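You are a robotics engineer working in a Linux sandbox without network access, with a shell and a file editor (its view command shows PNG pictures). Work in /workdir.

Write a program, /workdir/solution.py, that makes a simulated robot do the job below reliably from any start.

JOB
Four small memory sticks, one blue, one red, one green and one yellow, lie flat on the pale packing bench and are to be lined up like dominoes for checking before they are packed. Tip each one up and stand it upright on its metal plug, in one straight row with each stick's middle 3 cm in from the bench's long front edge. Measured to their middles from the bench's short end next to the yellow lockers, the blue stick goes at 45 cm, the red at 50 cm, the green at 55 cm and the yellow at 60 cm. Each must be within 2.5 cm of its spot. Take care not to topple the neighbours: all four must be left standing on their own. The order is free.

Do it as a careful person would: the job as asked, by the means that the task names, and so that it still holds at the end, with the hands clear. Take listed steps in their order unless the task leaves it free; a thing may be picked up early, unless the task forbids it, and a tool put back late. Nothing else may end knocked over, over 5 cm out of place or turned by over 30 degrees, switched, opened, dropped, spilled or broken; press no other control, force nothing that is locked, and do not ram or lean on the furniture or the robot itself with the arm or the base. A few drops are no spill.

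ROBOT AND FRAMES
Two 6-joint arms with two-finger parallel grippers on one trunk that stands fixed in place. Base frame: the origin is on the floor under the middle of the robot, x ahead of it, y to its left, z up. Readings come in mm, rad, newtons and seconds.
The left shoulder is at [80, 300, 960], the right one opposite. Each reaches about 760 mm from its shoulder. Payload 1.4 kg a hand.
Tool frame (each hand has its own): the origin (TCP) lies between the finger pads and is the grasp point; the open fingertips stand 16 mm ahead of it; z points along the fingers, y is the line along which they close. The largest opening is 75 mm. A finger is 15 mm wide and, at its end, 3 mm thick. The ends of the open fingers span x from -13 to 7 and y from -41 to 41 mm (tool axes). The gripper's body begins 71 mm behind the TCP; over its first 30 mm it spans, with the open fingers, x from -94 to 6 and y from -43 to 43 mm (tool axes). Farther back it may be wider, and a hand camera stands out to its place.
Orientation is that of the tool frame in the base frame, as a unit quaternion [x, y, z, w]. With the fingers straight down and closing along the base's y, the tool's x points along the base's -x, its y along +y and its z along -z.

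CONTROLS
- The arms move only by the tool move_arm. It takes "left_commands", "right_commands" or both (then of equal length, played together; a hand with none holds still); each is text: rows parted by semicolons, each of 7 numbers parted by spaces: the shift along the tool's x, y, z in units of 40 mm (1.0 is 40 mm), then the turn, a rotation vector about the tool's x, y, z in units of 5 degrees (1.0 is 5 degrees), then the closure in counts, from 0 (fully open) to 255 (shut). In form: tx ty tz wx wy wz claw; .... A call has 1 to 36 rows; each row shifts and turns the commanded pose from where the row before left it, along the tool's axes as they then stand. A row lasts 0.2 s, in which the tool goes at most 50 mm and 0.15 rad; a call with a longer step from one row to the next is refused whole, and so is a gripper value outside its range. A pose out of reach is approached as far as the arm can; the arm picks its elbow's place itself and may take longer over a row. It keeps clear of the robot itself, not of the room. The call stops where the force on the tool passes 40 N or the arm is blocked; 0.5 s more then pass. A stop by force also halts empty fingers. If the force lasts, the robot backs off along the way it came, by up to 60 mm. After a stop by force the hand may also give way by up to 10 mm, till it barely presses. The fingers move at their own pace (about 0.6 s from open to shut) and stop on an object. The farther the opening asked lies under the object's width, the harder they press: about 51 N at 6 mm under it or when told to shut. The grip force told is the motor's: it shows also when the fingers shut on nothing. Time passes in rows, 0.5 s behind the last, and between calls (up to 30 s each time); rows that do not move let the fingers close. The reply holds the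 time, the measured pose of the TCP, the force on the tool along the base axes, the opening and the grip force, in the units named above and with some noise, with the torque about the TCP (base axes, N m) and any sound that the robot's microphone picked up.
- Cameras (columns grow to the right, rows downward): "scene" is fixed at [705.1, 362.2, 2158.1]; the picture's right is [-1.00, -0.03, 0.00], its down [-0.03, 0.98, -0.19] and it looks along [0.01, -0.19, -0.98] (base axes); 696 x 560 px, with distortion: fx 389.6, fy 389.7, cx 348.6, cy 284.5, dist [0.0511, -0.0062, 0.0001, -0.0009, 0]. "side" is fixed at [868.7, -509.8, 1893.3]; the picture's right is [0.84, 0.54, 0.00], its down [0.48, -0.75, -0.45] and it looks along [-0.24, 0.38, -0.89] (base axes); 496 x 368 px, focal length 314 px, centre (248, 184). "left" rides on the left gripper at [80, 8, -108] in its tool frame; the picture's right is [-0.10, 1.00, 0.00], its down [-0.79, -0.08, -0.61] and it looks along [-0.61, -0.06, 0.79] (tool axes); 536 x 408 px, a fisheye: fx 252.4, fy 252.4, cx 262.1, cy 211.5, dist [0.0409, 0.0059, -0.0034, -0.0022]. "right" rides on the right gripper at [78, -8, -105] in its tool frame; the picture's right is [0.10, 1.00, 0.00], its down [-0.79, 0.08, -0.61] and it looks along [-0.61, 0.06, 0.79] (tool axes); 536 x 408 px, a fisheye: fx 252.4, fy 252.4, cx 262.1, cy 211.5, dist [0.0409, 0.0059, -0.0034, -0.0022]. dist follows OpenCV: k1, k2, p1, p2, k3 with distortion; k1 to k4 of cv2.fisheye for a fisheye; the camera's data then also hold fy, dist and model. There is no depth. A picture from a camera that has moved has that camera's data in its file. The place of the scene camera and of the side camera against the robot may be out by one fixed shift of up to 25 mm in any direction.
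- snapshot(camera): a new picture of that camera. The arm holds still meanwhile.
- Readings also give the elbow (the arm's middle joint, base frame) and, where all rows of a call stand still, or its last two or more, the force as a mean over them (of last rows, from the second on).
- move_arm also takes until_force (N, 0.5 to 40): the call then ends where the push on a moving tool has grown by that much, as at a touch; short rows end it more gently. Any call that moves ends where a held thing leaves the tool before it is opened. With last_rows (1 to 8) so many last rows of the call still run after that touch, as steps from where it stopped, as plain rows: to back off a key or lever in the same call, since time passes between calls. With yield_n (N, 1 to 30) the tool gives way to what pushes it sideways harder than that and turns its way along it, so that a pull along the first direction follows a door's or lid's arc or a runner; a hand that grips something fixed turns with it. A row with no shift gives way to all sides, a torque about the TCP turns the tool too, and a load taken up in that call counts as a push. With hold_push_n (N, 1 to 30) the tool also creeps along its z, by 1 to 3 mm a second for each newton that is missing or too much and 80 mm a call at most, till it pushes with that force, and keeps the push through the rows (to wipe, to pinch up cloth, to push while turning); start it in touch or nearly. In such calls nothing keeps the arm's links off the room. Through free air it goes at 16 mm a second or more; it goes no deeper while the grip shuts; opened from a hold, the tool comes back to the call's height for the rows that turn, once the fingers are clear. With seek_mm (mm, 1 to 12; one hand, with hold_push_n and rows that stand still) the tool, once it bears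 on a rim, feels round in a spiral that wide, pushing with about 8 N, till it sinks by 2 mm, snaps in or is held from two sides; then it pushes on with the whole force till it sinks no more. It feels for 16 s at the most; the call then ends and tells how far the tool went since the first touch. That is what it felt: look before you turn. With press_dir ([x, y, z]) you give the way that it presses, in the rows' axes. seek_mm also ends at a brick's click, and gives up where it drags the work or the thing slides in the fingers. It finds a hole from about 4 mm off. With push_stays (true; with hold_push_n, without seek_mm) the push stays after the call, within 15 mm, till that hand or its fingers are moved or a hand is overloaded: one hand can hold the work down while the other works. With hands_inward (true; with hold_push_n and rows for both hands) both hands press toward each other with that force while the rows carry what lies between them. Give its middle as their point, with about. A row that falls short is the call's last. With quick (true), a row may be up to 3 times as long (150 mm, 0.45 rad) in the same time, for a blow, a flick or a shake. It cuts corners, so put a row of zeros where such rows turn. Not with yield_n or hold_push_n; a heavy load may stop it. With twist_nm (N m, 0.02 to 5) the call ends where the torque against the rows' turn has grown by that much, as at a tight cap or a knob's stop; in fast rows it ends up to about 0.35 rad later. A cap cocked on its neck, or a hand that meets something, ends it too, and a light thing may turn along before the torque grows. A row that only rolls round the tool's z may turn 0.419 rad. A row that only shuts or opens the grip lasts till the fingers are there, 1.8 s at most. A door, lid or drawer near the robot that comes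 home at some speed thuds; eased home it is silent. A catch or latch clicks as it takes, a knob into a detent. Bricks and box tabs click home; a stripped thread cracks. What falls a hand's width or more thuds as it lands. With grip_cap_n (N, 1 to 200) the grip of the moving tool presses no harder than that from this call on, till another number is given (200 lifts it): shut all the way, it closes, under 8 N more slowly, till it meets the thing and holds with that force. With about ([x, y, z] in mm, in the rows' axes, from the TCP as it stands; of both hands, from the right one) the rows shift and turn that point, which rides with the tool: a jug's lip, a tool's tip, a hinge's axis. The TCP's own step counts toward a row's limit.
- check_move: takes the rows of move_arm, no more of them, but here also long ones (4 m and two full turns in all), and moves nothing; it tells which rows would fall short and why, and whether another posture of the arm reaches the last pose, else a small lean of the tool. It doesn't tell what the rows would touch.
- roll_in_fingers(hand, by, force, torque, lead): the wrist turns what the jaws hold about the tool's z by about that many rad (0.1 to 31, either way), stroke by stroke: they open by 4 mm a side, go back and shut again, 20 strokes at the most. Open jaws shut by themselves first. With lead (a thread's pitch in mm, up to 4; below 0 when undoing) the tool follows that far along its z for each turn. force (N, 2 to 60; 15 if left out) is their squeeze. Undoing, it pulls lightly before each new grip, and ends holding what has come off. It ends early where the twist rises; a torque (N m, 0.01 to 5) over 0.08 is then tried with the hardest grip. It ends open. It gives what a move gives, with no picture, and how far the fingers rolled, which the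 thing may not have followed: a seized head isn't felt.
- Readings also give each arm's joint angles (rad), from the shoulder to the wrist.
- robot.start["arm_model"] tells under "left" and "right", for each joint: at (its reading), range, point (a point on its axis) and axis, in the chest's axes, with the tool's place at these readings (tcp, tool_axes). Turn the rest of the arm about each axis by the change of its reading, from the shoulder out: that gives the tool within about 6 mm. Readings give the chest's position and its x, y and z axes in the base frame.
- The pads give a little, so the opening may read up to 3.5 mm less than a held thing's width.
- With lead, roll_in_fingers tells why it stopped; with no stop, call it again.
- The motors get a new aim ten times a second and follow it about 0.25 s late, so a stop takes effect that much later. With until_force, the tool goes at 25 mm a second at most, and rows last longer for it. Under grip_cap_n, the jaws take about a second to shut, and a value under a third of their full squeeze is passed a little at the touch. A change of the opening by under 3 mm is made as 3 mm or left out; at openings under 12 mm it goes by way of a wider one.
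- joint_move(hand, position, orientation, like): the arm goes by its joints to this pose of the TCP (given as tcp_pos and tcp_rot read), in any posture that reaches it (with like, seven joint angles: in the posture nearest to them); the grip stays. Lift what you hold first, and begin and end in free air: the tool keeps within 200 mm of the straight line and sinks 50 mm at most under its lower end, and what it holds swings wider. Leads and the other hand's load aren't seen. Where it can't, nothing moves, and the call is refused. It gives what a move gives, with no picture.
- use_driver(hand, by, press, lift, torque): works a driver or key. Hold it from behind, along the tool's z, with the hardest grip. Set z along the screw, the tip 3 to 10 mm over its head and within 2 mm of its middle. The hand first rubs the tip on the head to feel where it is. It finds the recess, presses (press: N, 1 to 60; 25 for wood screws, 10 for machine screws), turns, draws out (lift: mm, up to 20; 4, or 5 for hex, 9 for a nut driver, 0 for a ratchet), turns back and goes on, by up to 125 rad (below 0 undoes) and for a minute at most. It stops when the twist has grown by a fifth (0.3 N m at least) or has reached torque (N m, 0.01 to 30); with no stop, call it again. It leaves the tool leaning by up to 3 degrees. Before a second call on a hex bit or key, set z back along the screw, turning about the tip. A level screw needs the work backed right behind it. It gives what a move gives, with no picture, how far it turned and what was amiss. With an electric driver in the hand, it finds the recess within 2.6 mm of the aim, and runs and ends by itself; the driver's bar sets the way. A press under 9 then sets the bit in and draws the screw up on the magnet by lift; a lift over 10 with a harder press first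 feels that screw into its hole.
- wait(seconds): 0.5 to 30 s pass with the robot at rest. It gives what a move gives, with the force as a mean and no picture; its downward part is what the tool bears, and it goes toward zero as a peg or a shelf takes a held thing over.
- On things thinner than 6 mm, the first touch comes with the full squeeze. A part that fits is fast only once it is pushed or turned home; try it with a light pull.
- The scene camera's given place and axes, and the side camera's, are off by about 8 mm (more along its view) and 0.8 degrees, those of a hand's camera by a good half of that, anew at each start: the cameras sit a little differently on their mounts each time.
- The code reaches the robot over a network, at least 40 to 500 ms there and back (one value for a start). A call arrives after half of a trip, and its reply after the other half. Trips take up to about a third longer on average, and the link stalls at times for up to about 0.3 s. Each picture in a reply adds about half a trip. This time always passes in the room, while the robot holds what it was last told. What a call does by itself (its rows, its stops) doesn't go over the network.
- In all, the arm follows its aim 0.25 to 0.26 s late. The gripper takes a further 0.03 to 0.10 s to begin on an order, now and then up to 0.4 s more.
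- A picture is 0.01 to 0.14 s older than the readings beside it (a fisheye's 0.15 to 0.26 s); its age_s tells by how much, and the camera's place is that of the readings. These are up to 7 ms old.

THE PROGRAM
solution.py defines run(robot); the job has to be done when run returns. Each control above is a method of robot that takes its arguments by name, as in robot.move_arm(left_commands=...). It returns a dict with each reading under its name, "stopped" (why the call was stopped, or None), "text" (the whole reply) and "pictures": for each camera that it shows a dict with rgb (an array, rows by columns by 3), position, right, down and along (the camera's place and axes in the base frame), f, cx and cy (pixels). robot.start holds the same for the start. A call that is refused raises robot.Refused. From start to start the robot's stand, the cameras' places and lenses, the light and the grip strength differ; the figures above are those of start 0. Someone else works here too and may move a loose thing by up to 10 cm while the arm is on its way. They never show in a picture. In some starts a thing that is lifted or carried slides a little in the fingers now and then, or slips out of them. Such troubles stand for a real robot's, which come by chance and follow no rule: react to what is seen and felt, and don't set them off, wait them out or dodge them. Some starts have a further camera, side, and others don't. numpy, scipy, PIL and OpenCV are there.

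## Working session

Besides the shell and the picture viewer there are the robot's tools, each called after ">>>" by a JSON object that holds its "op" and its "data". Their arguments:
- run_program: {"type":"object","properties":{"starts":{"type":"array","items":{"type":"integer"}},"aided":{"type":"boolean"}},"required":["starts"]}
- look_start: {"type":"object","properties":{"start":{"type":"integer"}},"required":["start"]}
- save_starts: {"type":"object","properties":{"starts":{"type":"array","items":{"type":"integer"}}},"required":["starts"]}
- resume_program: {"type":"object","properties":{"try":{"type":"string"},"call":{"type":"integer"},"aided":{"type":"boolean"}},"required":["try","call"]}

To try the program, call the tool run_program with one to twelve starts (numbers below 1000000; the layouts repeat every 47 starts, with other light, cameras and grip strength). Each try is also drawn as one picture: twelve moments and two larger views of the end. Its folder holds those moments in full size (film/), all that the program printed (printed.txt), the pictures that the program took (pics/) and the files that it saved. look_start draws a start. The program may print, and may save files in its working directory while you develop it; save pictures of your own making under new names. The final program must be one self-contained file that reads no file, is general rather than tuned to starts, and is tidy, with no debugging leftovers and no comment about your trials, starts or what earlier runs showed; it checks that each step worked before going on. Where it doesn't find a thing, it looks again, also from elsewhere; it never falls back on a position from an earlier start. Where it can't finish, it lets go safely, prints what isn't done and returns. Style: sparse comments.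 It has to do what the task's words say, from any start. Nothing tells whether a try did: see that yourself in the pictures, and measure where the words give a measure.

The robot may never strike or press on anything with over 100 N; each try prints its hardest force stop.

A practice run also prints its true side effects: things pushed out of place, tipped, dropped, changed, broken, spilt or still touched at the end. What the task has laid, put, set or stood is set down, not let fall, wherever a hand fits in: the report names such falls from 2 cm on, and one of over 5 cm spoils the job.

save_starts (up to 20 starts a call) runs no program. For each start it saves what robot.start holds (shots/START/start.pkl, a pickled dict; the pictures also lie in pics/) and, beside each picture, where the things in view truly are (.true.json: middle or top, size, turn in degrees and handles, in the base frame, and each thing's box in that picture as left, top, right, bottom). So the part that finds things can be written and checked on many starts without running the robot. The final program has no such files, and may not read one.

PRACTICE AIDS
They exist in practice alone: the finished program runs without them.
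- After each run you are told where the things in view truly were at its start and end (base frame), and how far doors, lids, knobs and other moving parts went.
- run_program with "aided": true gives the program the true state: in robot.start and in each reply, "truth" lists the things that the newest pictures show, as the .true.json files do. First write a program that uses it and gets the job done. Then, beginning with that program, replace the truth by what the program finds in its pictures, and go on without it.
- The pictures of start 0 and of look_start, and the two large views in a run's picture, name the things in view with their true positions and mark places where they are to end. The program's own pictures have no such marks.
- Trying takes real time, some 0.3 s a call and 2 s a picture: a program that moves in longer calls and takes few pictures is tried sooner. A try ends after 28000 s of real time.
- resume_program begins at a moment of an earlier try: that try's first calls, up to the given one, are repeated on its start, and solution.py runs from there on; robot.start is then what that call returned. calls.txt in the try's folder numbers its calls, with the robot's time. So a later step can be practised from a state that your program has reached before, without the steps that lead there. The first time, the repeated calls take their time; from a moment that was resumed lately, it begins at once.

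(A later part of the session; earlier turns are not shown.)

```bash
cd /workdir/dev; cat kin.py est.py arm.py
```

```text
import itertools
from types import SimpleNamespace

import cv2
import numpy as np
from scipy import ndimage
from scipy.spatial.distance import cdist
from scipy.spatial.transform import Rotation as Rot

JOINTS = [0, 1, 3, 4, 5, 6]
WIDEST = 75.0


def unit(v):
    return v / np.linalg.norm(v)


def rot(v):
    return cv2.Rodrigues(np.asarray(v, float))[0]


def rotvec(R):
    return Rot.from_matrix(R).as_rotvec()


def tool_axes(heading, pitch):
    """The tool pointing this way, so many degrees below level, with its camera underneath."""
    a, p = np.radians([heading, pitch])
    z = np.array([np.cos(p) * np.cos(a), np.cos(p) * np.sin(a), -np.sin(p)])
    y = np.array([-np.sin(a), np.cos(a), 0.0])
    return np.column_stack([np.cross(y, z), y, z])


class Chain:
    """An arm's kinematics, as its readings tell them."""

    def __init__(self, start, hand):
        model, chest = start["arm_model"][hand], np.array(start["chest position"])
        self.at = np.array(model["at"])[JOINTS]
        self.low, self.high = (np.array(model["range"])[JOINTS] + [0.02, -0.02]).T
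        self.low[2] = 0.25  # the elbow stays bent
        self.points = np.array(model["point"])[JOINTS] + chest
        self.axes = [unit(axis) for axis in np.array(model["axis"], float)[JOINTS]]
        self.tcp = np.array(model["tcp"]) + chest
        self.R = Rot.from_matrix(np.array(model["tool_axes"]).T).as_matrix()

    def state(self, q):
        R, t, points, axes = np.eye(3), np.zeros(3), [], []
        for axis, point, angle in zip(self.axes, self.points, q - self.at):
            points.append(R @ point + t)
            axes.append(R @ axis)
            R = R @ rot(axis * angle)
            t = points[-1] - R @ point
        return SimpleNamespace(q=q, p=R @ self.tcp + t, R=R @ self.R, joint_points=np.array(points), joint_axes=np.array(axes))

    def solve(self, p, R, q):
        """The joints nearest to this pose, starting from q, and how far they miss it."""
        best = q, np.inf
        for _ in range(40):
            state = self.state(q)
            error = np.r_[p - state.p, 200 * rotvec(R @ state.R.T)]
            best = min(best, (q, np.linalg.norm(error)), key=lambda result: result[1])
            if best[1] < 0.05:
                break
            slopes = np.vstack([np.cross(state.joint_axes, state.p - state.joint_points).T, 200 * state.joint_axes.T])
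            for _ in range(2):
                step = np.linalg.solve(slopes.T @ slopes + 30 * np.eye(6), slopes.T @ error)
                slopes[:, (q <= self.low) & (step < 0) | (q >= self.high) & (step > 0)] = 0
            if np.abs(step).max() < 1e-5:
                break
            q = np.clip(q + step * min(1, 0.4 / np.abs(step).max()), self.low, self.high)
        return best

    def room(self, q):
        return np.minimum(q - self.low, self.high - q).min()


class Calibration:
    """Turns an arm's readings into poses in the bench's frame: x in from the front edge, y along from the lockers' end,
    z up from the top. Unknowns: six joint offsets, the camera's shift and turn on its mount, and the arm's place."""

    def __init__(self):
        self.spread = np.array([0.035] * 6 + [5.0] * 3 + [0.008] * 3 + [3000.0] * 3)
        self.prior, self.x = np.zeros((2, 15))
        self.facts = []

    def start_from(self, other):
        self.prior[12:] = self.x[12:] = other.x[12:]
        self.spread[12:] = 25

    def add(self, view, kind, slopes, misses, sigma):
        """Take in a measurement. Those of one kind from like postures share their faults, and count as one."""
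        self.facts.append((kind, view.state.q, np.column_stack([slopes, misses + slopes @ self.x]) / np.reshape(sigma, (-1, 1))))
        kinds, postures, blocks = zip(*self.facts)
        alike = (np.array(kinds) == np.array(kinds)[:, None]) * np.exp(-cdist(postures, postures, "sqeuclidean") / 0.08)
        share = np.repeat(1 / alike.sum(1), [len(block) for block in blocks])
        slopes, values = np.vstack(blocks)[:, :-1], np.vstack(blocks)[:, -1]
        for soft in (1000, 20, 8, 4, 2, 2, 2):
            weighted = slopes.T * share / (1 + ((values - slopes @ self.x) / soft)**2)
            self.x = np.linalg.solve(weighted @ slopes + np.diag(self.spread**-2), weighted @ values + self.prior / self.spread**2)
        self.place(view)

    @staticmethod
    def slopes_at(state):
        """How the hand's camera shifts and turns with each unknown."""
        shift, turn = np.zeros((2, 3, 15))
        shift[:, :6] = np.cross(state.joint_axes, state.p + state.R @ CAMERA - state.joint_points).T
        turn[:, :6] = state.joint_axes.T
        shift[:, 6:9] = turn[:, 9:12] = state.R
        shift[:, 12:] = np.eye(3)
        return shift, turn

    def tool(self, state):
        return (state.p + self.x[:6] @ np.cross(state.joint_axes, state.p - state.joint_points) + self.x[12:],
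                rot(self.x[:6] @ state.joint_axes) @ state.R)

    def place(self, view):
        view.pos, view.axes = ride(self.tool(view.state), (view.mount[0] + self.x[6:9], rot(self.x[9:12]) @ view.mount[1]))

    def use_room(self, view):
        self.place(view)
        view.edges = straight_edges(view, dark_parts(view))
        if len(view.edges) >= 6:
            axes, cov = room_axes(view, view.edges)
            variance, ways = np.linalg.eigh(cov)
            self.add(view, "room", ways.T @ self.slopes_at(view.state)[1], ways.T @ rotvec(axes @ view.axes.T), np.sqrt(variance + 0.003**2))

    def use_fingertips(self, view):
        grey = view.rgb.astype(np.float32).mean(2)
        tips = FINGERTIP + np.outer([-1, 1], [0, view.state.width / 2 + FINGERTIP_OUT, 0])

        def pixels(mount):
            return view.pixel((tips - view.mount[0] - mount[:3]) @ rot(mount[3:]) @ view.mount[1]).ravel()

        seen = [find_tip(grey, guess) for guess in pixels(self.x[6:12]).reshape(2, 2)]
        if any(s is None for s in seen):
            return False
        for sigma in (3.0, 0.4):
            mount, slopes = self.x[6:12], np.zeros((4, 15))
            slopes[:, 6:12] = np.column_stack([(pixels(mount + h) - pixels(mount)) / 1e-4 for h in np.eye(6) * 1e-4])
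            self.add(view, f"tips {sigma}", slopes, np.ravel(seen) - pixels(mount), sigma)
        return True

    def use_point(self, view, kind, local, ways, distances, sigma):
        """A point seen at local, in the camera's axes, truly lies this far from the bench's corner along each way."""
        (shift, turn), offset, ways = self.slopes_at(view.state), view.axes @ local, np.atleast_2d(ways)
        self.add(view, kind, ways @ (shift + np.cross(turn.T, offset).T), distances - ways @ (view.pos + offset), sigma)

    def use_rim(self, view, across, low, high, least=40):
        """Find the bench top's front (across=0) or end (across=1): the innermost long edge between low and high."""
        found = []
        for edge in view.edges:
            way = view.axes @ edge["rays"].mean(0)
            if edge["axis"] == 1 - across and edge.get("fits") and way[2] < -0.1:
                point = view.pos - way * view.pos[2] / way[2]
                if low < point[across] < high and np.linalg.norm(point - view.pos) < 600 and (across == 0 or point[0] > 0):
                    found.append((np.arctan2(way[across], -way[2]), edge["count"]))
        if not found:
            return False
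        angles, counts = np.array(found).T
        apart = np.abs(angles - angles[:, None])
        lengths = (apart < 0.006) @ counts
        if lengths.max() < least:
            return False
        inner = np.where(lengths >= least, angles, -np.inf).argmax()
        distance = view.pos[2] / np.cos(angles[inner])
        same = apart[np.where(apart[inner] * distance < 1.5 * CHAMFER, lengths, 0).argmax()] < 0.006
        angle = np.average(angles[same], weights=counts[same])
        normal = np.cos(angle) * np.eye(3)[across] + np.sin(angle) * UP
        sight = np.sin(angle) * np.eye(3)[across] - np.cos(angle) * UP
        self.use_point(view, f"rim {across}", distance * sight @ view.axes, normal,
                       CHAMFER * (normal[1] if across else -normal[2]), 0.7 + 0.003 * distance)
        return True


class Trouble(Exception):
    """A step went wrong, but may be tried again."""


class Lost(Trouble):
    """Something cannot be found or reached."""


def between(a, b, step=28.0, turn=0.1):
    """Poses from a to b, starting and ending gently."""
    shift, spin = b[0] - a[0], rotvec(b[1] @ a[1].T)
    count = max(3, int(np.ceil(np.pi / 2 * max(np.linalg.norm(shift) / step, np.linalg.norm(spin) / turn))))
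    return [(a[0] + s * shift, rot(s * spin) @ a[1]) for s in (1 - np.cos(np.pi * np.arange(1, count + 1) / count)) / 2]


def angle_between(a, b):
    return np.linalg.norm(rotvec(a @ b.T))


def ride(pose, local):
    return pose[0] + pose[1] @ local[0], pose[1] @ local[1]


def within(pose, thing):
    return pose[1].T @ (thing[0] - pose[0]), pose[1].T @ thing[1]


def holder(thing, local):
    R = thing[1] @ local[1].T
    return thing[0] - R @ local[0], R


def backed(pose, by):
    return pose[0] - by * pose[1][:, 2], pose[1]


def raised(pose, by):
    return pose[0] + by * UP, pose[1]


DRAG = np.array([3, 12, 6, 5, 5, 4]) * 1e-3


class Arm:
    """One arm, driven by true poses of its tool."""

    def __init__(self, robot, name):
        self.robot, self.name, self.calibration = robot, name, Calibration()
        self.chain = Chain(robot.start, name)
        self.read(robot.start)
        self.aim = self.state.p, self.state.R
        self.drag = np.array([-DRAG, DRAG])
        self.opening, self.mount = WIDEST, None
        self.colour = self.held = None

    def read(self, reply):
        p, R = np.array(reply[self.name + "_tcp_pos"], float), Rot.from_quat(reply[self.name + "_tcp_rot"]).as_matrix()
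        self.state = self.chain.state(self.chain.solve(p, R, np.array(reply[self.name + "_joint angles"])[JOINTS])[0])
        self.state.p, self.state.R, self.state.width = p, R, reply[self.name + "_gripper_width"]
        self.state.name = self.name  #D
        self.state.force = np.array(reply[self.name + "_force"])  #D

    @property
    def pose(self):
        return self.calibration.tool(self.state)

    @property
    def span(self):
        return max(self.state.width, self.opening)

    def reading_for(self, pose):
        """The reading that goes with this true pose, and the room left to the joints' limits (below 0: out of reach)."""
        q, reading = self.chain.at, (pose[0] - self.calibration.x[12:], pose[1])
        for _ in range(3):
            q, miss = self.chain.solve(*reading, q)
            if miss > 60:
                break
            state = self.chain.state(q)
            p, R = self.calibration.tool(state)
            reading = pose[0] + state.p - p, state.R @ R.T @ pose[1]
        return reading, self.chain.room(q) if miss < 1 else -miss / 100

    def reaches(self, *poses, room=0.08):
        return all(self.reading_for(pose)[1] >= room for pose in poses)

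    def nearest(self, pose):
        """This pose, drawn in towards the shoulder as far as its reach asks."""
        inward = unit((self.chain.points[0] + self.calibration.x[12:] - pose[0]) * [1, 1, 0])
        return next(filter(self.reaches, ((pose[0] + by * inward, pose[1]) for by in range(0, 200, 15))), pose)

    def send(self, aims):
        rows = []
        for p, R in aims:
            parts = int(1 + max(np.linalg.norm(p - self.aim[0]) / 45, angle_between(R, self.aim[1]) / 0.14))
            shift, spin = (p - self.aim[0]) / parts, rotvec(self.aim[1].T @ R) / parts
            for _ in range(parts):
                rows.append(np.r_[self.aim[1].T @ shift / 40, np.degrees(spin) / 5])
                self.aim = self.aim[0] + shift, self.aim[1] @ rot(spin)
        claw = round(255 * (1 - self.opening / WIDEST))
        for first in range(0, len(rows), 36):
            text = ";".join(" ".join(f"{v:.5f}" for v in row) + f" {claw}" for row in rows[first:first + 36])
            reply = self.robot.move_arm(**{self.name + "_commands": text})
            self.read(reply)
            if reply["stopped"] or "out of reach" in reply["text"]:
                self.aim = self.state.p, self.state.R
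                raise Trouble(f"the {self.name} arm was held up ({reply['stopped'] or 'out of reach'})")

    def follow(self, readings, step):
        """Pass through these readings, with each joint's aim as far ahead as friction holds it back."""
        start = q = self.state.q
        lead, aims = self.drag.mean(0), []
        for a, b in zip([(self.state.p, self.state.R)] + readings, readings):
            for reading in between(a, b, step):
                last, (q, miss) = q, self.chain.solve(*reading, q)
                if miss > 10:
                    raise Trouble(f"the {self.name} arm cannot reach there")
                lead = np.clip(lead + (q - last) * DRAG / 0.003, *self.drag)
                aims.append(self.chain.state(q + lead))
        self.send([(aim.p, aim.R) for aim in aims])
        if np.abs(q - start).max() > 0.15:
            self.drag += 0.15 * np.clip(q - self.state.q, -0.008, 0.008) * (self.drag == lead)
            self.drag = np.clip(self.drag, [-2 * DRAG, 0.2 * DRAG], [-0.2 * DRAG, 2 * DRAG])

    def go(self, *poses, close=None, step=28.0):
        """Pass through these true poses; with close, try a few times more to meet the last within so many mm."""
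        readings = [self.reading_for(pose)[0] for pose in poses]
        goal = readings[-1]
        self.follow(readings, step)
        _ = -1  #D
        for _ in range(3 if close else 0):
            if np.linalg.norm(goal[0] - self.state.p) < close and angle_between(goal[1], self.state.R) < close / 150:
                break
            self.follow([goal], step)
        note(f"   {self.name} go", self.pose[0], "miss", self.state.p - goal[0], np.degrees(rotvec(self.state.R @ goal[1].T)), "tries", _)  #D

    def grip(self, opening):
        self.opening = opening
        self.send([self.aim] * 2)
        return self.state.width

    def snapshot(self):
        """A picture taken while the arm stands still."""
        usual = self.mount
        for attempt in range(5):
            if attempt or self.mount is None:
                self.read(self.robot.wait(seconds=1.5 if self.mount is None else 0.5))
            view = View(self.robot.snapshot(camera=self.name)["pictures"][self.name])
            mount = within((self.state.p, self.state.R), (view.pos, view.axes))
            if usual is None or np.linalg.norm(mount[0] - usual[0]) < 0.7:
                break
            note("   moving", mount[0] - usual[0])  #D
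            usual = mount if attempt else usual
        self.mount = mount
        view.state, view.mount = self.state, mount
        return view
```

```bash
cd /workdir/dev; cat vis.py
```

```text
class View:
    """One picture with its lens; axes holds right, down and along as columns."""

    def __init__(self, pic):
        self.rgb = np.asarray(pic["rgb"])
        self.pos = np.array(pic["position"], float)
        self.axes = Rot.from_matrix(np.column_stack([pic["right"], pic["down"], pic["along"]])).as_matrix()
        self.focal = np.array([pic["f"], pic.get("fy", pic["f"])], float)
        self.centre = np.array([pic["cx"], pic["cy"]], float)
        self.fisheye = pic.get("model") == "fisheye"
        self.dist = np.zeros(5)
        given = pic.get("dist")
        if given is not None:
            self.dist[:len(given)] = given

    @property
    def pose(self):
        return self.pos, self.axes

    def _bend(self, t):
        k = self.dist
        return t * (1 + t**2 * (k[0] + t**2 * (k[1] + t**2 * (k[2] + t**2 * k[3]))))

    def _warp(self, xy):
        k1, k2, p1, p2, k3 = self.dist
        x, y = xy[..., 0], xy[..., 1]
        r = x * x + y * y
        g = 1 + r * (k1 + r * (k2 + r * k3))
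        return np.stack([x * g + 2 * p1 * x * y + p2 * (r + 2 * x * x),
                         y * g + p1 * (r + 2 * y * y) + 2 * p2 * x * y], -1)

    def pixel(self, local):
        local = np.asarray(local, float)
        if self.fisheye:
            r = np.hypot(local[..., 0], local[..., 1]) + 1e-9
            xy = local[..., :2] * (self._bend(np.minimum(np.arctan2(r, local[..., 2]), 1.6)) / r)[..., None]
        else:
            xy = self._warp(local[..., :2] / np.maximum(local[..., 2:], 1e-6))
        return xy * self.focal + self.centre

    def ray(self, px):
        seen = (np.asarray(px, float) - self.centre) / self.focal
        if self.fisheye:
            r = np.hypot(seen[..., 0], seen[..., 1]) + 1e-9
            t = r.copy()
            for _ in range(8):
                t = t + r - self._bend(t)
            return np.concatenate([seen * (np.sin(t) / r)[..., None], np.cos(t)[..., None]], -1)
        xy = seen.copy()
        for _ in range(8):
            xy = xy + seen - self._warp(xy)
        v = np.concatenate([xy, np.ones_like(xy[..., :1])], -1)
        return v / np.linalg.norm(v, axis=-1, keepdims=True)

    def project(self, points):
        return self.pixel((np.asarray(points, float) - self.pos) @ self.axes)


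def sample(img, px):
    px = np.asarray(px)
    return ndimage.map_coordinates(img, [px[..., 1], px[..., 0]], order=1, mode="nearest")


def edge_points(view, skip=None):
    grey = cv2.GaussianBlur(np.sqrt(view.rgb.astype(np.float32).mean(2) * 255), (0, 0), 1.1)
    gx, gy = cv2.Scharr(grey, cv2.CV_32F, 1, 0) / 32, cv2.Scharr(grey, cv2.CV_32F, 0, 1) / 32
    mag = np.hypot(gx, gy)
    low = max(1.0, 2.5 * np.median(mag))
    thin = cv2.Canny((gx * 64).astype(np.int16), (gy * 64).astype(np.int16), 64 * low, 100 * low, L2gradient=True) > 0
    thin[:3] = thin[-3:] = thin[:, :3] = thin[:, -3:] = False
    if skip is not None:
        thin &= ~skip
    rows, cols = np.nonzero(thin)
    px = np.column_stack([cols, rows]).astype(float)
    across = np.column_stack([gx[thin], gy[thin]]) / mag[thin][:, None]
    a, b, c = sample(mag, px - across), mag[thin], sample(mag, px + across)
    px += across * np.clip(0.5 * (a - c) / np.minimum(a - 2 * b + c, -1e-6), -0.7, 0.7)[:, None]
    return rows, cols, px, across


def straight_edges(view, skip=None, shortest=14):
    """Straight edges that may run along an axis of the room, as bundles of rays."""
    rows, cols, px, across = edge_points(view, skip)
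    rays = view.ray(px)
    normal = np.cross(rays, view.ray(px + across[:, ::-1] * [1, -1]))
    normal /= np.linalg.norm(normal, axis=1, keepdims=True)
    f, found = view.focal[0], []
    for k, axis in enumerate(view.axes):
        side = np.cross(rays, axis)
        agree = (normal * side).sum(1) / np.linalg.norm(side, axis=1)
        for sign in (1, -1):
            use = np.nonzero(sign * agree > np.cos(0.35))[0]
            mask = np.zeros(view.rgb.shape[:2], np.uint8)
            mask[rows[use], cols[use]] = 1
            label = cv2.connectedComponents(mask, connectivity=8)[1][rows[use], cols[use]]
            todo = [use[label == i] for i in np.nonzero(np.bincount(label) >= shortest)[0]]
            while todo:
                part = todo.pop()
                if len(part) < shortest:
                    continue
                n, t, m = np.linalg.eigh(rays[part].T @ rays[part])[1].T
                along, off = rays[part] @ t, rays[part] @ n * f
                if off.std() < 0.3:
                    found.append(dict(axis=k, n=n, t=t, m=m, rays=rays[part], px=px[part], count=len(part),
                                      spread=along.std(), noise=max(off.std(), 0.12) / f))
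                else:
                    order = part[np.argsort(along)]
                    todo += [order[:len(order) // 2], order[len(order) // 2:]]
    return found


def room_axes(view, edges, prior=0.06):
    """Camera axes that best line the edges up with the room, and the covariance of that turn."""
    kind = np.array([e["axis"] for e in edges])
    n, t, m = (np.array([e[k] for e in edges]) for k in "ntm")
    count, spread, noise = (np.array([e[k] for e in edges]) for k in ("count", "spread", "noise"))
    d = view.axes[kind]
    sigma = np.sqrt(6 * noise**2 / count * ((d * m).sum(1)**2 + ((d * t).sum(1) / spread)**2) + 0.0015**2)
    slope = np.cross(n @ view.axes.T, np.eye(3)[kind])
    miss = (n * d).sum(1)
    weight = np.sqrt(count)
    picks = np.random.default_rng(0).choice(len(edges), (3000, 3), p=count / count.sum())
    lhs, rhs = slope[picks], -miss[picks]
    turns = np.linalg.solve(lhs.transpose(0, 2, 1) @ lhs + 1e-4 * np.eye(3), lhs.transpose(0, 2, 1) @ rhs[..., None])[..., 0]
    off = (miss + turns @ slope.T) / np.hypot(sigma, 0.003)
    score = np.exp(-off**2 / 2) @ weight - 2 * ((turns / prior)**2).sum(1)
    turn = turns[score.argmax()]
    for _ in range(12):
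        axes = rot(turn) @ view.axes
        miss = (n * axes[kind]).sum(1)
        slope = np.cross(n @ axes.T, np.eye(3)[kind])
        w = 1 / (1 + (miss / sigma / 2.5)**2)**2 / sigma**2
        info = slope.T @ (slope * w[:, None]) + np.eye(3) / prior**2
        turn = rotvec(rot(-np.linalg.solve(info, slope.T @ (w * miss) + turn / prior**2)) @ rot(turn))
    for e, m_, s_ in zip(edges, miss, sigma):
        e["fits"] = abs(m_) < 3 * s_
    return rot(turn) @ view.axes, np.linalg.inv(info)


def dark_parts(view, grow=4):
    """Where the hands and other large, dark and colourless things are."""
    if not hasattr(view, "dark"):
        rgb = cv2.GaussianBlur(view.rgb, (0, 0), 1).astype(np.float32)
        value = rgb.max(2)
        dark = (value < 0.33 * np.percentile(value, 90)) & (value - rgb.min(2) < 8 + 0.35 * value)
        _, label, stats, _ = cv2.connectedComponentsWithStats(cv2.morphologyEx(dark.astype(np.uint8), cv2.MORPH_OPEN, np.ones((3, 3), np.uint8)))
        view.dark = ((label > 0) & (stats[label, 4] > 700)).astype(np.uint8)
    return cv2.dilate(view.dark, np.ones((2 * grow + 1,) * 2, np.uint8)) > 0


def find_tip(grey, guess):
    """Pixel of the end of the dark finger that points up the picture near guess."""
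    x, y = np.round(guess).astype(int)
    left, top = x - 34, y - 34
    patch = cv2.GaussianBlur(grey[top:y + 50, left:x + 35], (0, 0), 0.8)
    rows, cols = np.mgrid[-8:15, -12:13]
    inside = (rows > 2) & (np.abs(cols) < 1 + 0.2 * rows)
    outside = (rows < -1) & (np.hypot(rows, cols) < 8) | (rows >= -1) & (rows < 6) & (np.abs(cols) > 6 + 0.8 * rows)
    level = np.log(patch + 10)
    score = (ndimage.minimum_filter(level, footprint=np.pad(outside, ((6, 0), (0, 0))))
             - ndimage.maximum_filter(level, footprint=np.pad(inside, ((6, 0), (0, 0)))))[:68]
    r, c = np.unravel_index(score.argmax(), score.shape)
    if score[r, c] < 0.12:
        return None
    r, c = r + top, c + left
    zoom = 8
    fine = cv2.resize(cv2.GaussianBlur(grey, (0, 0), 0.6)[r - 8:r + 12, c - 10:c + 11], None, fx=zoom, fy=zoom, interpolation=cv2.INTER_CUBIC)
    label = ndimage.label(fine < (np.median(grey[r + 5:r + 11, c - 1:c + 2]) + np.median(grey[r - 7:r - 3, c - 4:c + 5])) / 2)[0]
    rows, cols = np.nonzero(label == label[16 * zoom, 10 * zoom])
    end = rows < rows.min() + 3 * zoom
    return np.array([c - 10 + (cols[end].mean() + 0.5) / zoom - 0.5, r - 8 + rows.min() / zoom - 0.5])


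# A stick's axes are: towards the plug, across its width, through its thickness. Its origin is the middle of its body.
BODY = np.array([40.2, 18.0, 9.3])
PLUG = np.array([11.8, 12.0, 4.5])
CORNERS = np.array([[x, y, z] for x in (-0.5, 0.5) for y in (-0.5, 0.5) for z in (-0.5, 0.5)])
PLUG_CORNERS = CORNERS * PLUG + [(BODY[0] + PLUG[0]) / 2, 0, 0]
def body_shape(size, radius, chamfer):
    return np.vstack([np.sign(CORNERS) * (size / 2 - [back, radius, radius] + (radius - shrink) * np.array([0, np.cos(a), np.sin(a)]))
                      for back, shrink in ((0, chamfer), (chamfer, 0)) for a in np.linspace(0, np.pi / 2, 4)])
SHAPE = body_shape(BODY, 3.2, 1.7)
HUES = {"blue": (222, 22), "red": (357, 20), "green": (135, 35), "yellow": (44, 16)}
PALEST = {"blue": 0.3, "red": 0.36, "green": 0.27, "yellow": 0.55}
EDGE_BIAS = 0.25
LACKS = {"blue": (0.7, 0.3, 0), "red": (0, 0.5, 0.5), "green": (0.5, 0, 0.5), "yellow": (0, 0, 1)}
TINTS = {"blue": (-0.7, -0.3, 1), "red": (1, -0.5, -0.5), "green": (-0.7, 1, -0.3), "yellow": (0.6, 0.4, -1)}


def balanced(view):
    """The picture with its colour cast taken out and the bench's brightness near 1."""
    if not hasattr(view, "even"):
        rgb = cv2.GaussianBlur(view.rgb.astype(np.float32), (0, 0), 0.6)
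        flat = rgb[::3, ::3].reshape(-1, 3)
        high = flat.max(1)
        pale = flat[(high > 90) & (high < 245) & (flat.min(1) > 0.62 * high)]
        cast = np.median(pale / pale.mean(1, keepdims=True), 0) if len(pale) > 50 else 1.0
        view.even = (rgb / cast / np.percentile(flat.mean(1), 92)).astype(np.float32)
    return view.even


def has_hue(rgb, colour, slack=0):
    middle, span = HUES[colour]
    return np.abs((cv2.cvtColor(rgb, cv2.COLOR_RGB2HSV)[..., 0] - middle + 180) % 360 - 180) <= span + slack


def tint_of(rgb, colour):
    return np.minimum(rgb @ TINTS[colour] / (rgb.max(2) + 0.05), has_hue(rgb, colour, 10))


def blobs(view, colour, least=12):
    """Pixels of each patch of this colour."""
    _, sat, value = cv2.split(cv2.cvtColor(balanced(view), cv2.COLOR_RGB2HSV))
    strength = np.minimum(sat / PALEST[colour], value * sat / (0.13 if colour == "yellow" else 0.06)) * has_hue(balanced(view), colour)
    count, label, stats, _ = cv2.connectedComponentsWithStats((strength > 0.7).astype(np.uint8))
    vivid = np.bincount(label[strength > 1], minlength=count)
    return [np.argwhere(label == i)[:, ::-1].astype(float) for i in range(1, count) if stats[i, 4] >= least and vivid[i] > 0.2 * stats[i, 4]]


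def shows_at(view, colour, point):
    return any(np.linalg.norm(blob.mean(0) - view.project(point)) < 15 for blob in blobs(view, colour))


def hull_of(view, points):
    return cv2.convexHull(view.project(points).astype(np.float32))


def outline(view, centre, axes):
    """Points round the coloured body as the camera sees it, in the stick's axes: place, outward way, way along the rim."""
    eye = (view.pos - centre) @ axes
    rays = SHAPE - eye
    plane = np.linalg.svd(eye[None])[2][1:]
    ring = SHAPE[cv2.convexHull((rays @ plane.T / (rays @ eye)[:, None] * (eye @ eye)).astype(np.float32), returnPoints=False).ravel()]
    sides = np.roll(ring, -1, 0) - ring
    ends = np.cumsum(np.linalg.norm(sides @ plane.T, axis=1))
    at = np.arange(0, ends[-1], 1.3 * np.linalg.norm(eye) / view.focal[0])
    k = np.searchsorted(ends, at, side="right")
    points = ring[k] + sides[k] * (1 - (ends[k] - at) / np.diff(ends, prepend=0)[k])[:, None]
    ways = sides[k] / np.linalg.norm(sides[k], axis=1, keepdims=True)
    outs = np.cross(ways, points - eye)
    outs /= np.linalg.norm(outs, axis=1, keepdims=True) * np.sign((outs * points).sum(1))[:, None]
    return points, outs, ways


def trace(view, colour, centre, axes, reach):
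    """Rays to where the colour really ends near the expected outline, leaving out what fingers or plug hide."""
    points, outs, ways = outline(view, centre, axes)
    px = view.project(centre + points @ axes.T)
    across = view.project(centre + (points + outs) @ axes.T) - px
    across /= np.linalg.norm(across, axis=1, keepdims=True)
    hidden = np.zeros(len(px), bool)
    if (view.pos - centre) @ axes[:, 0] > BODY[0] / 2:
        plug = hull_of(view, centre + PLUG_CORNERS @ axes.T)
        hidden = np.array([cv2.pointPolygonTest(plug, tuple(p), True) > -1 for p in px]) & (outs[:, 0] > 0.3)
        hidden &= abs(unit(view.pos - centre) @ axes[:, 0]) > 0.3
    steps = np.arange(-reach - 3, reach + 3.1, 0.5)
    spots = px[:, None] + across[:, None] * steps[:, None]
    rgb = np.stack([sample(balanced(view)[..., k], spots) for k in range(3)], -1)
    tint, value = tint_of(rgb, colour), rgb.max(2)
    murky = value < 0.4 * np.median(value[tint >= min(0.3, tint.max())])
    tint = ndimage.gaussian_filter1d(tint * ~murky, 1.0, axis=1, mode="nearest")
    rise = ndimage.gaussian_filter1d(rgb @ LACKS[colour], 1.2, axis=1, order=1, mode="nearest")
    vivid = max(0.2, np.percentile(tint.max(1), 80))
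    inside = np.maximum(tint / vivid, (murky | (value < 0.25)) & (outs[:, :1] < -0.8))
    fade = np.zeros_like(tint)
    fade[:, 6:-6] = inside[:, :-12] - tint[:, 10:-2] / vivid - 0.3
    best = (np.maximum(rise, 0) * np.maximum(fade, 0) * np.exp(-(steps / reach)**2 / 2))[:, 6:-6].argmax(1) + 6
    each = np.arange(len(px))
    for _ in range(2):
        best = np.clip(best + np.argmax([rise[each, best + k] for k in (-1, 0, 1)], 0) - 1, 6, len(steps) - 7)
    a, b, c = (rise[each, best + k] for k in (-1, 0, 1))
    px = px + across * (steps[best] + 0.25 * np.clip((a - c) / np.minimum(a - 2 * b + c, -1e-9), -1, 1))[:, None]
    hidden |= (value[each, best + 6] < 0.3) | (sample(view.dark, spots[each, best + 6]) > 0)
    good = ~hidden & (b >= np.maximum(a, c)) & (b > 0.008) & (fade[each, best] > 0) & (tint[each, best + 6] < 0.25)
    return points[good], outs[good], ways[good], view.ray(px[good]) @ view.axes.T, int((good | ~hidden & ~murky.any(1)).sum())


def fit_stick(view, colour, start, shift, turn, expected=None):
    """Fit the body's outline. shift and turn say how far, in the stick's axes, it may be from the expected pose."""
    (centre, axes), (centre0, axes0) = start, expected or start
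    prior = np.diag(np.r_[np.broadcast_to(shift, 3), turn, 0.08]**-2)
    x = np.r_[(centre - centre0) @ axes0, rotvec(axes0.T @ axes), 0]
    dark_parts(view)
    for reach in (8, 6, 4, 3, 2):
        centre, axes = centre0 + axes0 @ x[:3], axes0 @ rot(x[3:6])
        if not 30 < (centre - view.pos) @ view.axes[:, 2] < 700:
            return None
        points, outs, ways, rays, open_count = trace(view, colour, centre, axes, reach)
        if len(points) < 10:
            return None
        gain = view.focal[0] / np.linalg.norm(centre - view.pos)

        def misses(x):
            a = axes0 @ rot(x[3:6])
            k = np.cross(ways @ a.T, rays)
            k /= np.linalg.norm(k, axis=1, keepdims=True) * np.sign((k * (outs @ a.T)).sum(1))[:, None]
            return ((view.pos - centre0 - axes0 @ x[:3] - points @ a.T) * k).sum(1) * gain + EDGE_BIAS + x[6]

        for _ in range(4):
            miss = misses(x)
            slope = np.column_stack([(misses(x + h) - miss) / 1e-4 for h in np.eye(7) * 1e-4])
            w = 1 / (1 + (miss / (0.3 * reach))**2) / 0.5**2
            info = slope.T @ (slope * w[:, None]) + prior
            x = x - np.linalg.solve(info, slope.T @ (w * miss) + prior @ x)
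    count = int((np.abs(misses(x)) < 1).sum())
    return dict(centre=centre0 + axes0 @ x[:3], axes=axes0 @ rot(x[3:6]), cov=np.linalg.inv(info), count=count, share=count / open_count)


def yawed(yaw):
    return rot([0, 0, yaw])


def plug_signs(view, colour, centre, axes):
    """Evidence, for or against, of a plug at this end: crisp edges along its outline, and a notch in the colour."""
    rgb = balanced(view)
    rim, plug, body = np.zeros((3,) + rgb.shape[:2], np.uint8)
    shape = hull_of(view, centre + PLUG_CORNERS @ axes.T).round().astype(np.int32)
    cv2.polylines(rim, [shape], True, 1)
    cv2.fillConvexPoly(plug, shape, 1)
    cv2.fillConvexPoly(body, hull_of(view, centre + SHAPE @ axes.T).round().astype(np.int32), 1)
    around = ((cv2.dilate(body, np.ones((5, 5), np.uint8)) == 0) & ~dark_parts(view, grow=3)).astype(np.float32)
    fine, coarse = (cv2.GaussianBlur(np.log(rgb.mean(2) + 0.1) * around, (0, 0), blur) / (cv2.GaussianBlur(around, (0, 0), blur) + 1e-6) for blur in (0.8, 3))
    inner = cv2.erode(around, np.ones((3, 3), np.uint8))
    crisp = cv2.dilate(np.hypot(*np.gradient(fine - coarse)) * inner, np.ones((3, 3), np.uint8))
    signs = (np.minimum(crisp[rim * inner > 0], 0.04) - 0.015).sum()
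    if (view.pos - centre) @ axes[:, 0] > BODY[0] / 2:
        tint = tint_of(rgb, colour)
        signs += 0.02 * np.clip(1 - 2 * tint[plug * body > 0] / np.median(tint[body > 0]), -1, 1).sum()
    return signs


FINGERTIP = np.array([5.8, 0, 16])
FINGERTIP_OUT = 2.0
CHAMFER = 2.8
CAMERA = np.array([80.0, 0, -108])
UP = np.array([0.0, 0.0, 1.0])
STICK_CORNERS = np.vstack([CORNERS * BODY, PLUG_CORNERS])
FLAT, ON_EDGE, UPRIGHT = np.eye(3), rot([np.pi / 2, 0, 0]), np.column_stack([-UP, [1, 0, 0], [0, -1, 0]])
COMPASS = np.array([[np.cos(a), np.sin(a)] for a in np.arange(24) * np.pi / 12])


def match_blob(view, blob, choices):
    """Of these orientations, the one and the place at which the body best covers the blob, and how badly."""
    extent = (blob @ COMPASS.T).max(0) + 0.3
    way = view.axes @ view.ray(blob.mean(0))
    results = []
    for axes in choices:
        centre = view.pos + way * view.focal[0] * 20 / np.sqrt(len(blob))
        for _ in range(2):
            middle = view.project(centre)
            model = ((view.project(centre + SHAPE @ axes.T) - middle) @ COMPASS.T).max(0)
            terms = np.column_stack([COMPASS, model])
            x = np.linalg.lstsq(terms, extent, rcond=None)[0]
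            centre = view.pos + view.axes @ view.ray(x[:2]) * np.linalg.norm(centre - view.pos) / max(x[2], 0.2)
        results.append((np.std(terms @ x - extent) / np.sqrt(len(blob)), centre, axes))
    return min(results, key=lambda r: r[0])


def rest_height(axes):
    return -(STICK_CORNERS @ axes[2]).min()


def resting_sticks(view, colour, rest, level_known, known=None):
    """Sticks of this colour that rest in this way; known is the pose in which this one was seen before."""
    found, spin = [], np.abs(rest[2])
    for blob in blobs(view, colour, 60):
        if len(blob) > 6000 or blob.min() < 3 or (blob.max(0) > np.array(view.rgb.shape[1::-1]) - 4).any():
            continue
        badness, centre, axes = match_blob(view, blob, [yawed(a) @ rest for a in np.arange(18) * np.pi / 18])
        if badness > 0.08 or centre[2] > view.pos[2] - 20:
            continue
        if level_known and abs(centre[2] - rest_height(rest)) > 6 + 0.2 * view.pos[2]:
            continue
        fits = [fit_stick(view, colour, (centre, yawed(turn) @ axes), 40, 0.003 + 0.3 * spin) for turn in (0, np.pi)]
        fits = [dict(fit, badness=badness, plug=plug_signs(view, colour, fit["centre"], fit["axes"])) for fit in fits if fit and fit["share"] > 0.6]
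        for fit in fits:
            if known and np.linalg.norm(fit["centre"] - known[0]) < 12 and fit["axes"][:, 0] @ known[1][:, 0] > 0.95:
                fit["plug"] += 0.4
        if fits and max(fit["plug"] for fit in fits) > 0.25:
            found.append(max(fits, key=lambda fit: fit["plug"]))
            found[-1]["all"] = [round(float(fit["plug"]), 2) for fit in fits]  #D
    if known and not found and np.abs(known[1][2]) @ spin > 0.9 and np.linalg.norm(known[0] - view.pos) < 200:
        fit = fit_stick(view, colour, known, 4 - 2 * spin, 0.003 + 0.05 * spin)
        if fit and fit["share"] > 0.7 and fit["count"] > 30:
            found.append(dict(fit, badness=0))
    return found


def covering_poses(view, colour, centre, axes, reach, turns):
    """For each turn about the line of sight, the nearby place at which the body best covers its colour."""
    worth = np.where(dark_parts(view, grow=1), 0, -1).astype(np.float32)
    for blob in blobs(view, colour):
        worth[blob[:, 1].astype(int), blob[:, 0].astype(int)] = 1
    distance = np.linalg.norm(centre - view.pos)
    sight, middle = (centre - view.pos) / distance, view.project(centre)
    half, span = int(30 * view.focal[0] / distance), int(reach * view.focal[0] / distance)
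    x, y = np.round(middle).astype(int)
    if not (0 <= x < worth.shape[1] and 0 <= y < worth.shape[0]):
        return
    edge = half + span
    patch = np.pad(worth, edge)[y:y + 2 * edge + 1, x:x + 2 * edge + 1]
    rows, cols = np.ogrid[-span:span + 1, -span:span + 1]
    for turn in turns:
        turned = rot(sight * turn) @ axes
        shape = np.zeros((2 * half + 1,) * 2, np.float32)
        cv2.fillConvexPoly(shape, (hull_of(view, centre + SHAPE @ turned.T) - [x - half, y - half]).round().astype(np.int32), 1)
        score = cv2.matchTemplate(patch, shape, cv2.TM_CCORR) / shape.sum() - 0.1 * np.hypot(rows, cols) / span
        r, c = np.unravel_index(score.argmax(), score.shape)
        if score[r, c] > 0.15:
            yield view.pos + view.axes @ view.ray(middle + [c - span, r - span]) * distance, turned


def find_near(view, colour, expected, shift, turn, reach=20, turns=(0,)):
    """The best fit of a stick within reach of its expected pose, or None."""
    starts = [expected, *covering_poses(view, colour, *expected, reach, turns)]
    fits = [fit_stick(view, colour, start, shift, turn, expected) for start in starts]
    view.tried = fits  #D
    fits = [fit for fit in fits if fit and fit["share"] > 0.55 and fit["count"] > 15 and np.linalg.norm(fit["centre"] - expected[0]) < reach + 5]
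    return max(fits, key=lambda fit: fit["count"] * fit["share"], default=None)
```

```bash
cd /workdir/dev; cat lib.py t24.py t25.py dbg.py; ls /workdir; ls /workdir/tries 2>/dev/null | tail -30
```

```text
import pickle,json,glob,os,sys
for f in ('kin.py','vis.py','est.py','arm.py','job.py'): exec(open('/workdir/dev/'+f).read())
from mont import mont
np.set_printoptions(precision=2,suppress=True,linewidth=170)
def loadpic(f):
    d=json.load(open(f[:-4]+'.json')); d['rgb']=cv2.imread(f)[...,::-1].copy(); return d
def draw_edges(v,E):
    im=v.rgb.copy()
    for e in E:
        if e.get('fits'):
            p=e['px'].round().astype(int); im[p[:,1],p[:,0]]=[(255,0,0),(0,200,0),(0,0,255)][e['axis']]
    return im
def draw_fit(v,f,zoom=5,half=45):
    c=v.project(f['centre']).round().astype(int); x0,y0=c-half
    pad=cv2.copyMakeBorder(v.rgb,200,200,200,200,cv2.BORDER_CONSTANT)
    im=cv2.resize(pad[y0+200:y0+200+2*half,x0+200:x0+200+2*half],None,fx=zoom,fy=zoom,interpolation=cv2.INTER_CUBIC)
    P,O,W=outline(v,f['centre'],f['axes'])
    for p in v.project(f['centre']+P@f['axes'].T):
        cv2.circle(im,tuple((((p-[x0,y0])+.5)*zoom).astype(int)),1,(255,0,255),-1)
    q=((v.project(f['centre']+PLUG_CORNERS@f['axes'].T)-[x0,y0]+.5)*zoom).astype(int)
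    for i in range(8):
        for j in (i|1,i|2,i|4): cv2.line(im,tuple(q[i]),tuple(q[j]),(0,255,255),1)
    return im
def note(*a): print(*a)
def keep(v): pass
def keep_fit(v,f,a=None): pass
def load_run(name):
    d=sorted(glob.glob(f'/workdir/runs/{name}*'))[0]; L=pickle.load(open(d+'/log.pkl','rb'))
    files=[f for f in sorted(glob.glob(d+'/pics/*.png'),key=lambda f:int(os.path.basename(f).split('_')[0])) if not os.path.basename(f).startswith('000')]
    snaps=[i+1 for i,c in enumerate(L['calls']) if c[0]=='snapshot']; L['file']=dict(zip(snaps,files)); L['dir']=d
    L['V']={v['call']:v for v in L['views']}
    T={t['name']:t for t in L['start'].get('truth',[])}
    if 'packing bench top' in T: b=T['packing bench top']['top']; L['C0']=np.array([b[0]-300,b[1]-600,910.])
    return L
def view_of(L,call):
    v=View(loadpic(L['file'][call])); w=L['V'].get(call)
    if w: v.state=SimpleNamespace(**w['state']); v.mount=w['mount']; v.pos=w['pos']; v.axes=w['axes']; v.x=w['x']
    return v
def truth_at(L,call,name):
    return [t for t in L['calls'][call-1][2].get('truth',[]) if name in t['name']]
from lib import *
for run in sys.argv[1:]:
    L=load_run(run); out=[]
    for f in L['fits']:
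        w=L['V'][f['call']]; st=w['state']
        mid=f['centre']+f['axes'][:,0]*5.9+L['C0']
        T=[t for t in L['calls'][f['call']-1][2].get('truth',[]) if 'stick' in t['name']]
        if not T: continue
        t=min(T,key=lambda t:np.linalg.norm(mid-t['centre']))
        if np.linalg.norm(mid-t['centre'])<30: out.append((st['name'],round(f['pos'][1]/60)*60,round((t['centre'][1]-L['C0'][1])/50)*50,mid-t['centre'],f['call']))
    print(run,[l for l in open(L['dir']+'/notes.txt') if 'calib' in l])
    keys=sorted({o[:3] for o in out})
    for k in keys:
        d=np.array([o[3] for o in out if o[:3]==k]); print('  ',k,len(d),'err',np.median(d,0).round(1),'sd',d.std(0).round(1))
from lib import *
from multiprocessing import Pool
def one(run):
    cv2.setNumThreads(1)
    L=load_run(run); out=[]
    for f in L['fits']:
        if not f.get('args'): continue
        c=f['call']; v=view_of(L,c); v.pos,v.axes=f['pos'],f['cam']; colour,exp,d,k=f['args']
        g=find_near(v,colour,exp,*d,**k); T=truth_at(L,c,colour)
        kind='lean' if v.state.name=='right' and exp[1][2,0]<-.8 else 'rhold' if v.state.name=='right' else 'hold' if v.state.width<15 else 'stand' if exp[1][2,0]<-.95 else 'over'
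        r=dict(run=run,call=c,kind=kind,colour=colour,ok=bool(g))
        if g:
            r.update(share=g['share'],count=g['count'],rng=(g['centre']-exp[0])@unit(exp[0]-v.pos))
            if T: r['tilt']=np.degrees(np.arccos(-g['axes'][2,0]))-T[0].get('tilt',90); r['err']=g['centre']+g['axes'][:,0]*5.9+L['C0']-T[0]['centre']; r['rerr']=r['err']@unit(exp[0]-v.pos)
        out.append(r)
    return out
runs=[os.path.basename(d) for p in sys.argv[1:] for d in sorted(glob.glob(f'/workdir/runs/{p}*'))]
R=sum(Pool(os.cpu_count()).map(one,runs),[])
for kind in ('lean','over','hold','stand','rhold'):
    K=[r for r in R if r['kind']==kind]; G=[r for r in K if r['ok'] and 'tilt' in r]
    if not G: continue
    P=lambda key,q,a=abs:np.percentile([a(r[key]) for r in G],q).round(2)
    print(kind,len(K),'none',[(r['run'][4:],r['call']) for r in K if not r['ok']],'\n   tilt',P('tilt',[50,90,98,100]),'rng',P('rng',[50,90,98,100]),'rerr',P('rerr',[0,2,50,98,100],float),'share',P('share',[0,2,10,50]))
    print('   worst tilt',[(r['run'][4:],r['call'],round(r['tilt'])) for r in sorted(G,key=lambda r:-abs(r['tilt']))[:5]],'worst rng',[(r['run'][4:],r['call'],round(r['rng'])) for r in sorted(G,key=lambda r:-abs(r['rng']))[:5]])


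import pickle, traceback, copy
np.set_printoptions(precision=1, suppress=True, linewidth=200)
CALLS, VIEWS, FITS = [], [], []
OUT = open('notes.txt', 'w', buffering=1)
def note(*a):
    print(len(CALLS), *a, file=OUT)
def keep(view):
    view.call = len(CALLS)
    VIEWS.append(dict(call=len(CALLS), state=dict(vars(view.state)), mount=view.mount, pos=view.pos, axes=view.axes, x=view.calibration.x.copy()))
def keep_fit(view, fit, args=None):
    FITS.append(dict(call=view.call, pos=view.pos, cam=view.axes, centre=fit["centre"], axes=fit["axes"], args=args))
class Spy:
    def __init__(self, robot):
        self.robot, self.start, self.Refused = robot, robot.start, robot.Refused
    def __getattr__(self, name):
        def call(**kw):
            r = getattr(self.robot, name)(**kw)
            CALLS.append((name, kw, {k: ({c: {a: b for a, b in p.items() if a != "rgb"} for c, p in v.items()} if k == "pictures" else v) for k, v in r.items()}))
            if r.get("stopped"): print(len(CALLS), "STOPPED", r["stopped"]); note("STOPPED", r["stopped"])
            for line in r["text"].split("\n"):
                if any(w in line for w in ("sound", "heard", "thud", "left the", "slip")): print(len(CALLS), "TEXT", line); note("TEXT", line)
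            return r
        return call
JOB = []
_init = Job.__init__
def _new(self, robot):
    JOB.append(self); _init(self, robot)
Job.__init__ = _new
_run = run
def run(robot):
    try:
        PLAN.update(PLANS.get(round(float(np.sum(robot.start["pictures"]["scene"]["position"])), 1), {}))
        _run(Spy(robot))
    except Exception:
        print(traceback.format_exc()[-420:]); note(traceback.format_exc())
    for a in (JOB[0].right, JOB[0].left):
        c = a.calibration
        note("calib", np.degrees(c.x[:6]), c.x[6:9], c.x[12:], "res", np.percentile(np.abs(np.concatenate([[0]] + [f[2][:, -1] - f[2][:, :-1] @ c.x for f in c.facts])), [50, 80, 95, 100]), "drag", a.drag.ravel() * 1e3)
    pickle.dump(dict(calls=CALLS, views=VIEWS, fits=FITS, start={k: v for k, v in robot.start.items() if k != "pictures"}), open("log.pkl", "wb"))

import os
PLAN = {}
def mishap(job, where, arm):
    key = (where, arm.colour)
    if key in PLAN:
        how = PLAN.pop(key)
        print("practice drop:", key, how); note("PRACTICE", key, how)
        if where == "release":
            stick = ride(arm.pose, arm.held)
            foot = stick[0] - FOOT * UP
            R = rot(np.radians(how))
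            arm.go((foot + 2 * UP + R @ (arm.pose[0] - foot), R @ arm.pose[1]), step=8)
            return
        if how is not None:
            stick = ride(arm.pose, arm.held)
            arm.go(holder((stick[0] + how[:3], rot(np.radians(how[3:])) @ stick[1]), arm.held))
        arm.grip(45); arm.go(backed(arm.pose, 35)); arm.grip(0)
        raise Trouble("practice drop")
dev
dev_v1
dev_v2
dev_v3
m1.png
m2.png
m3.png
pics
runs
shots
solution.py
start0
tab.py
```

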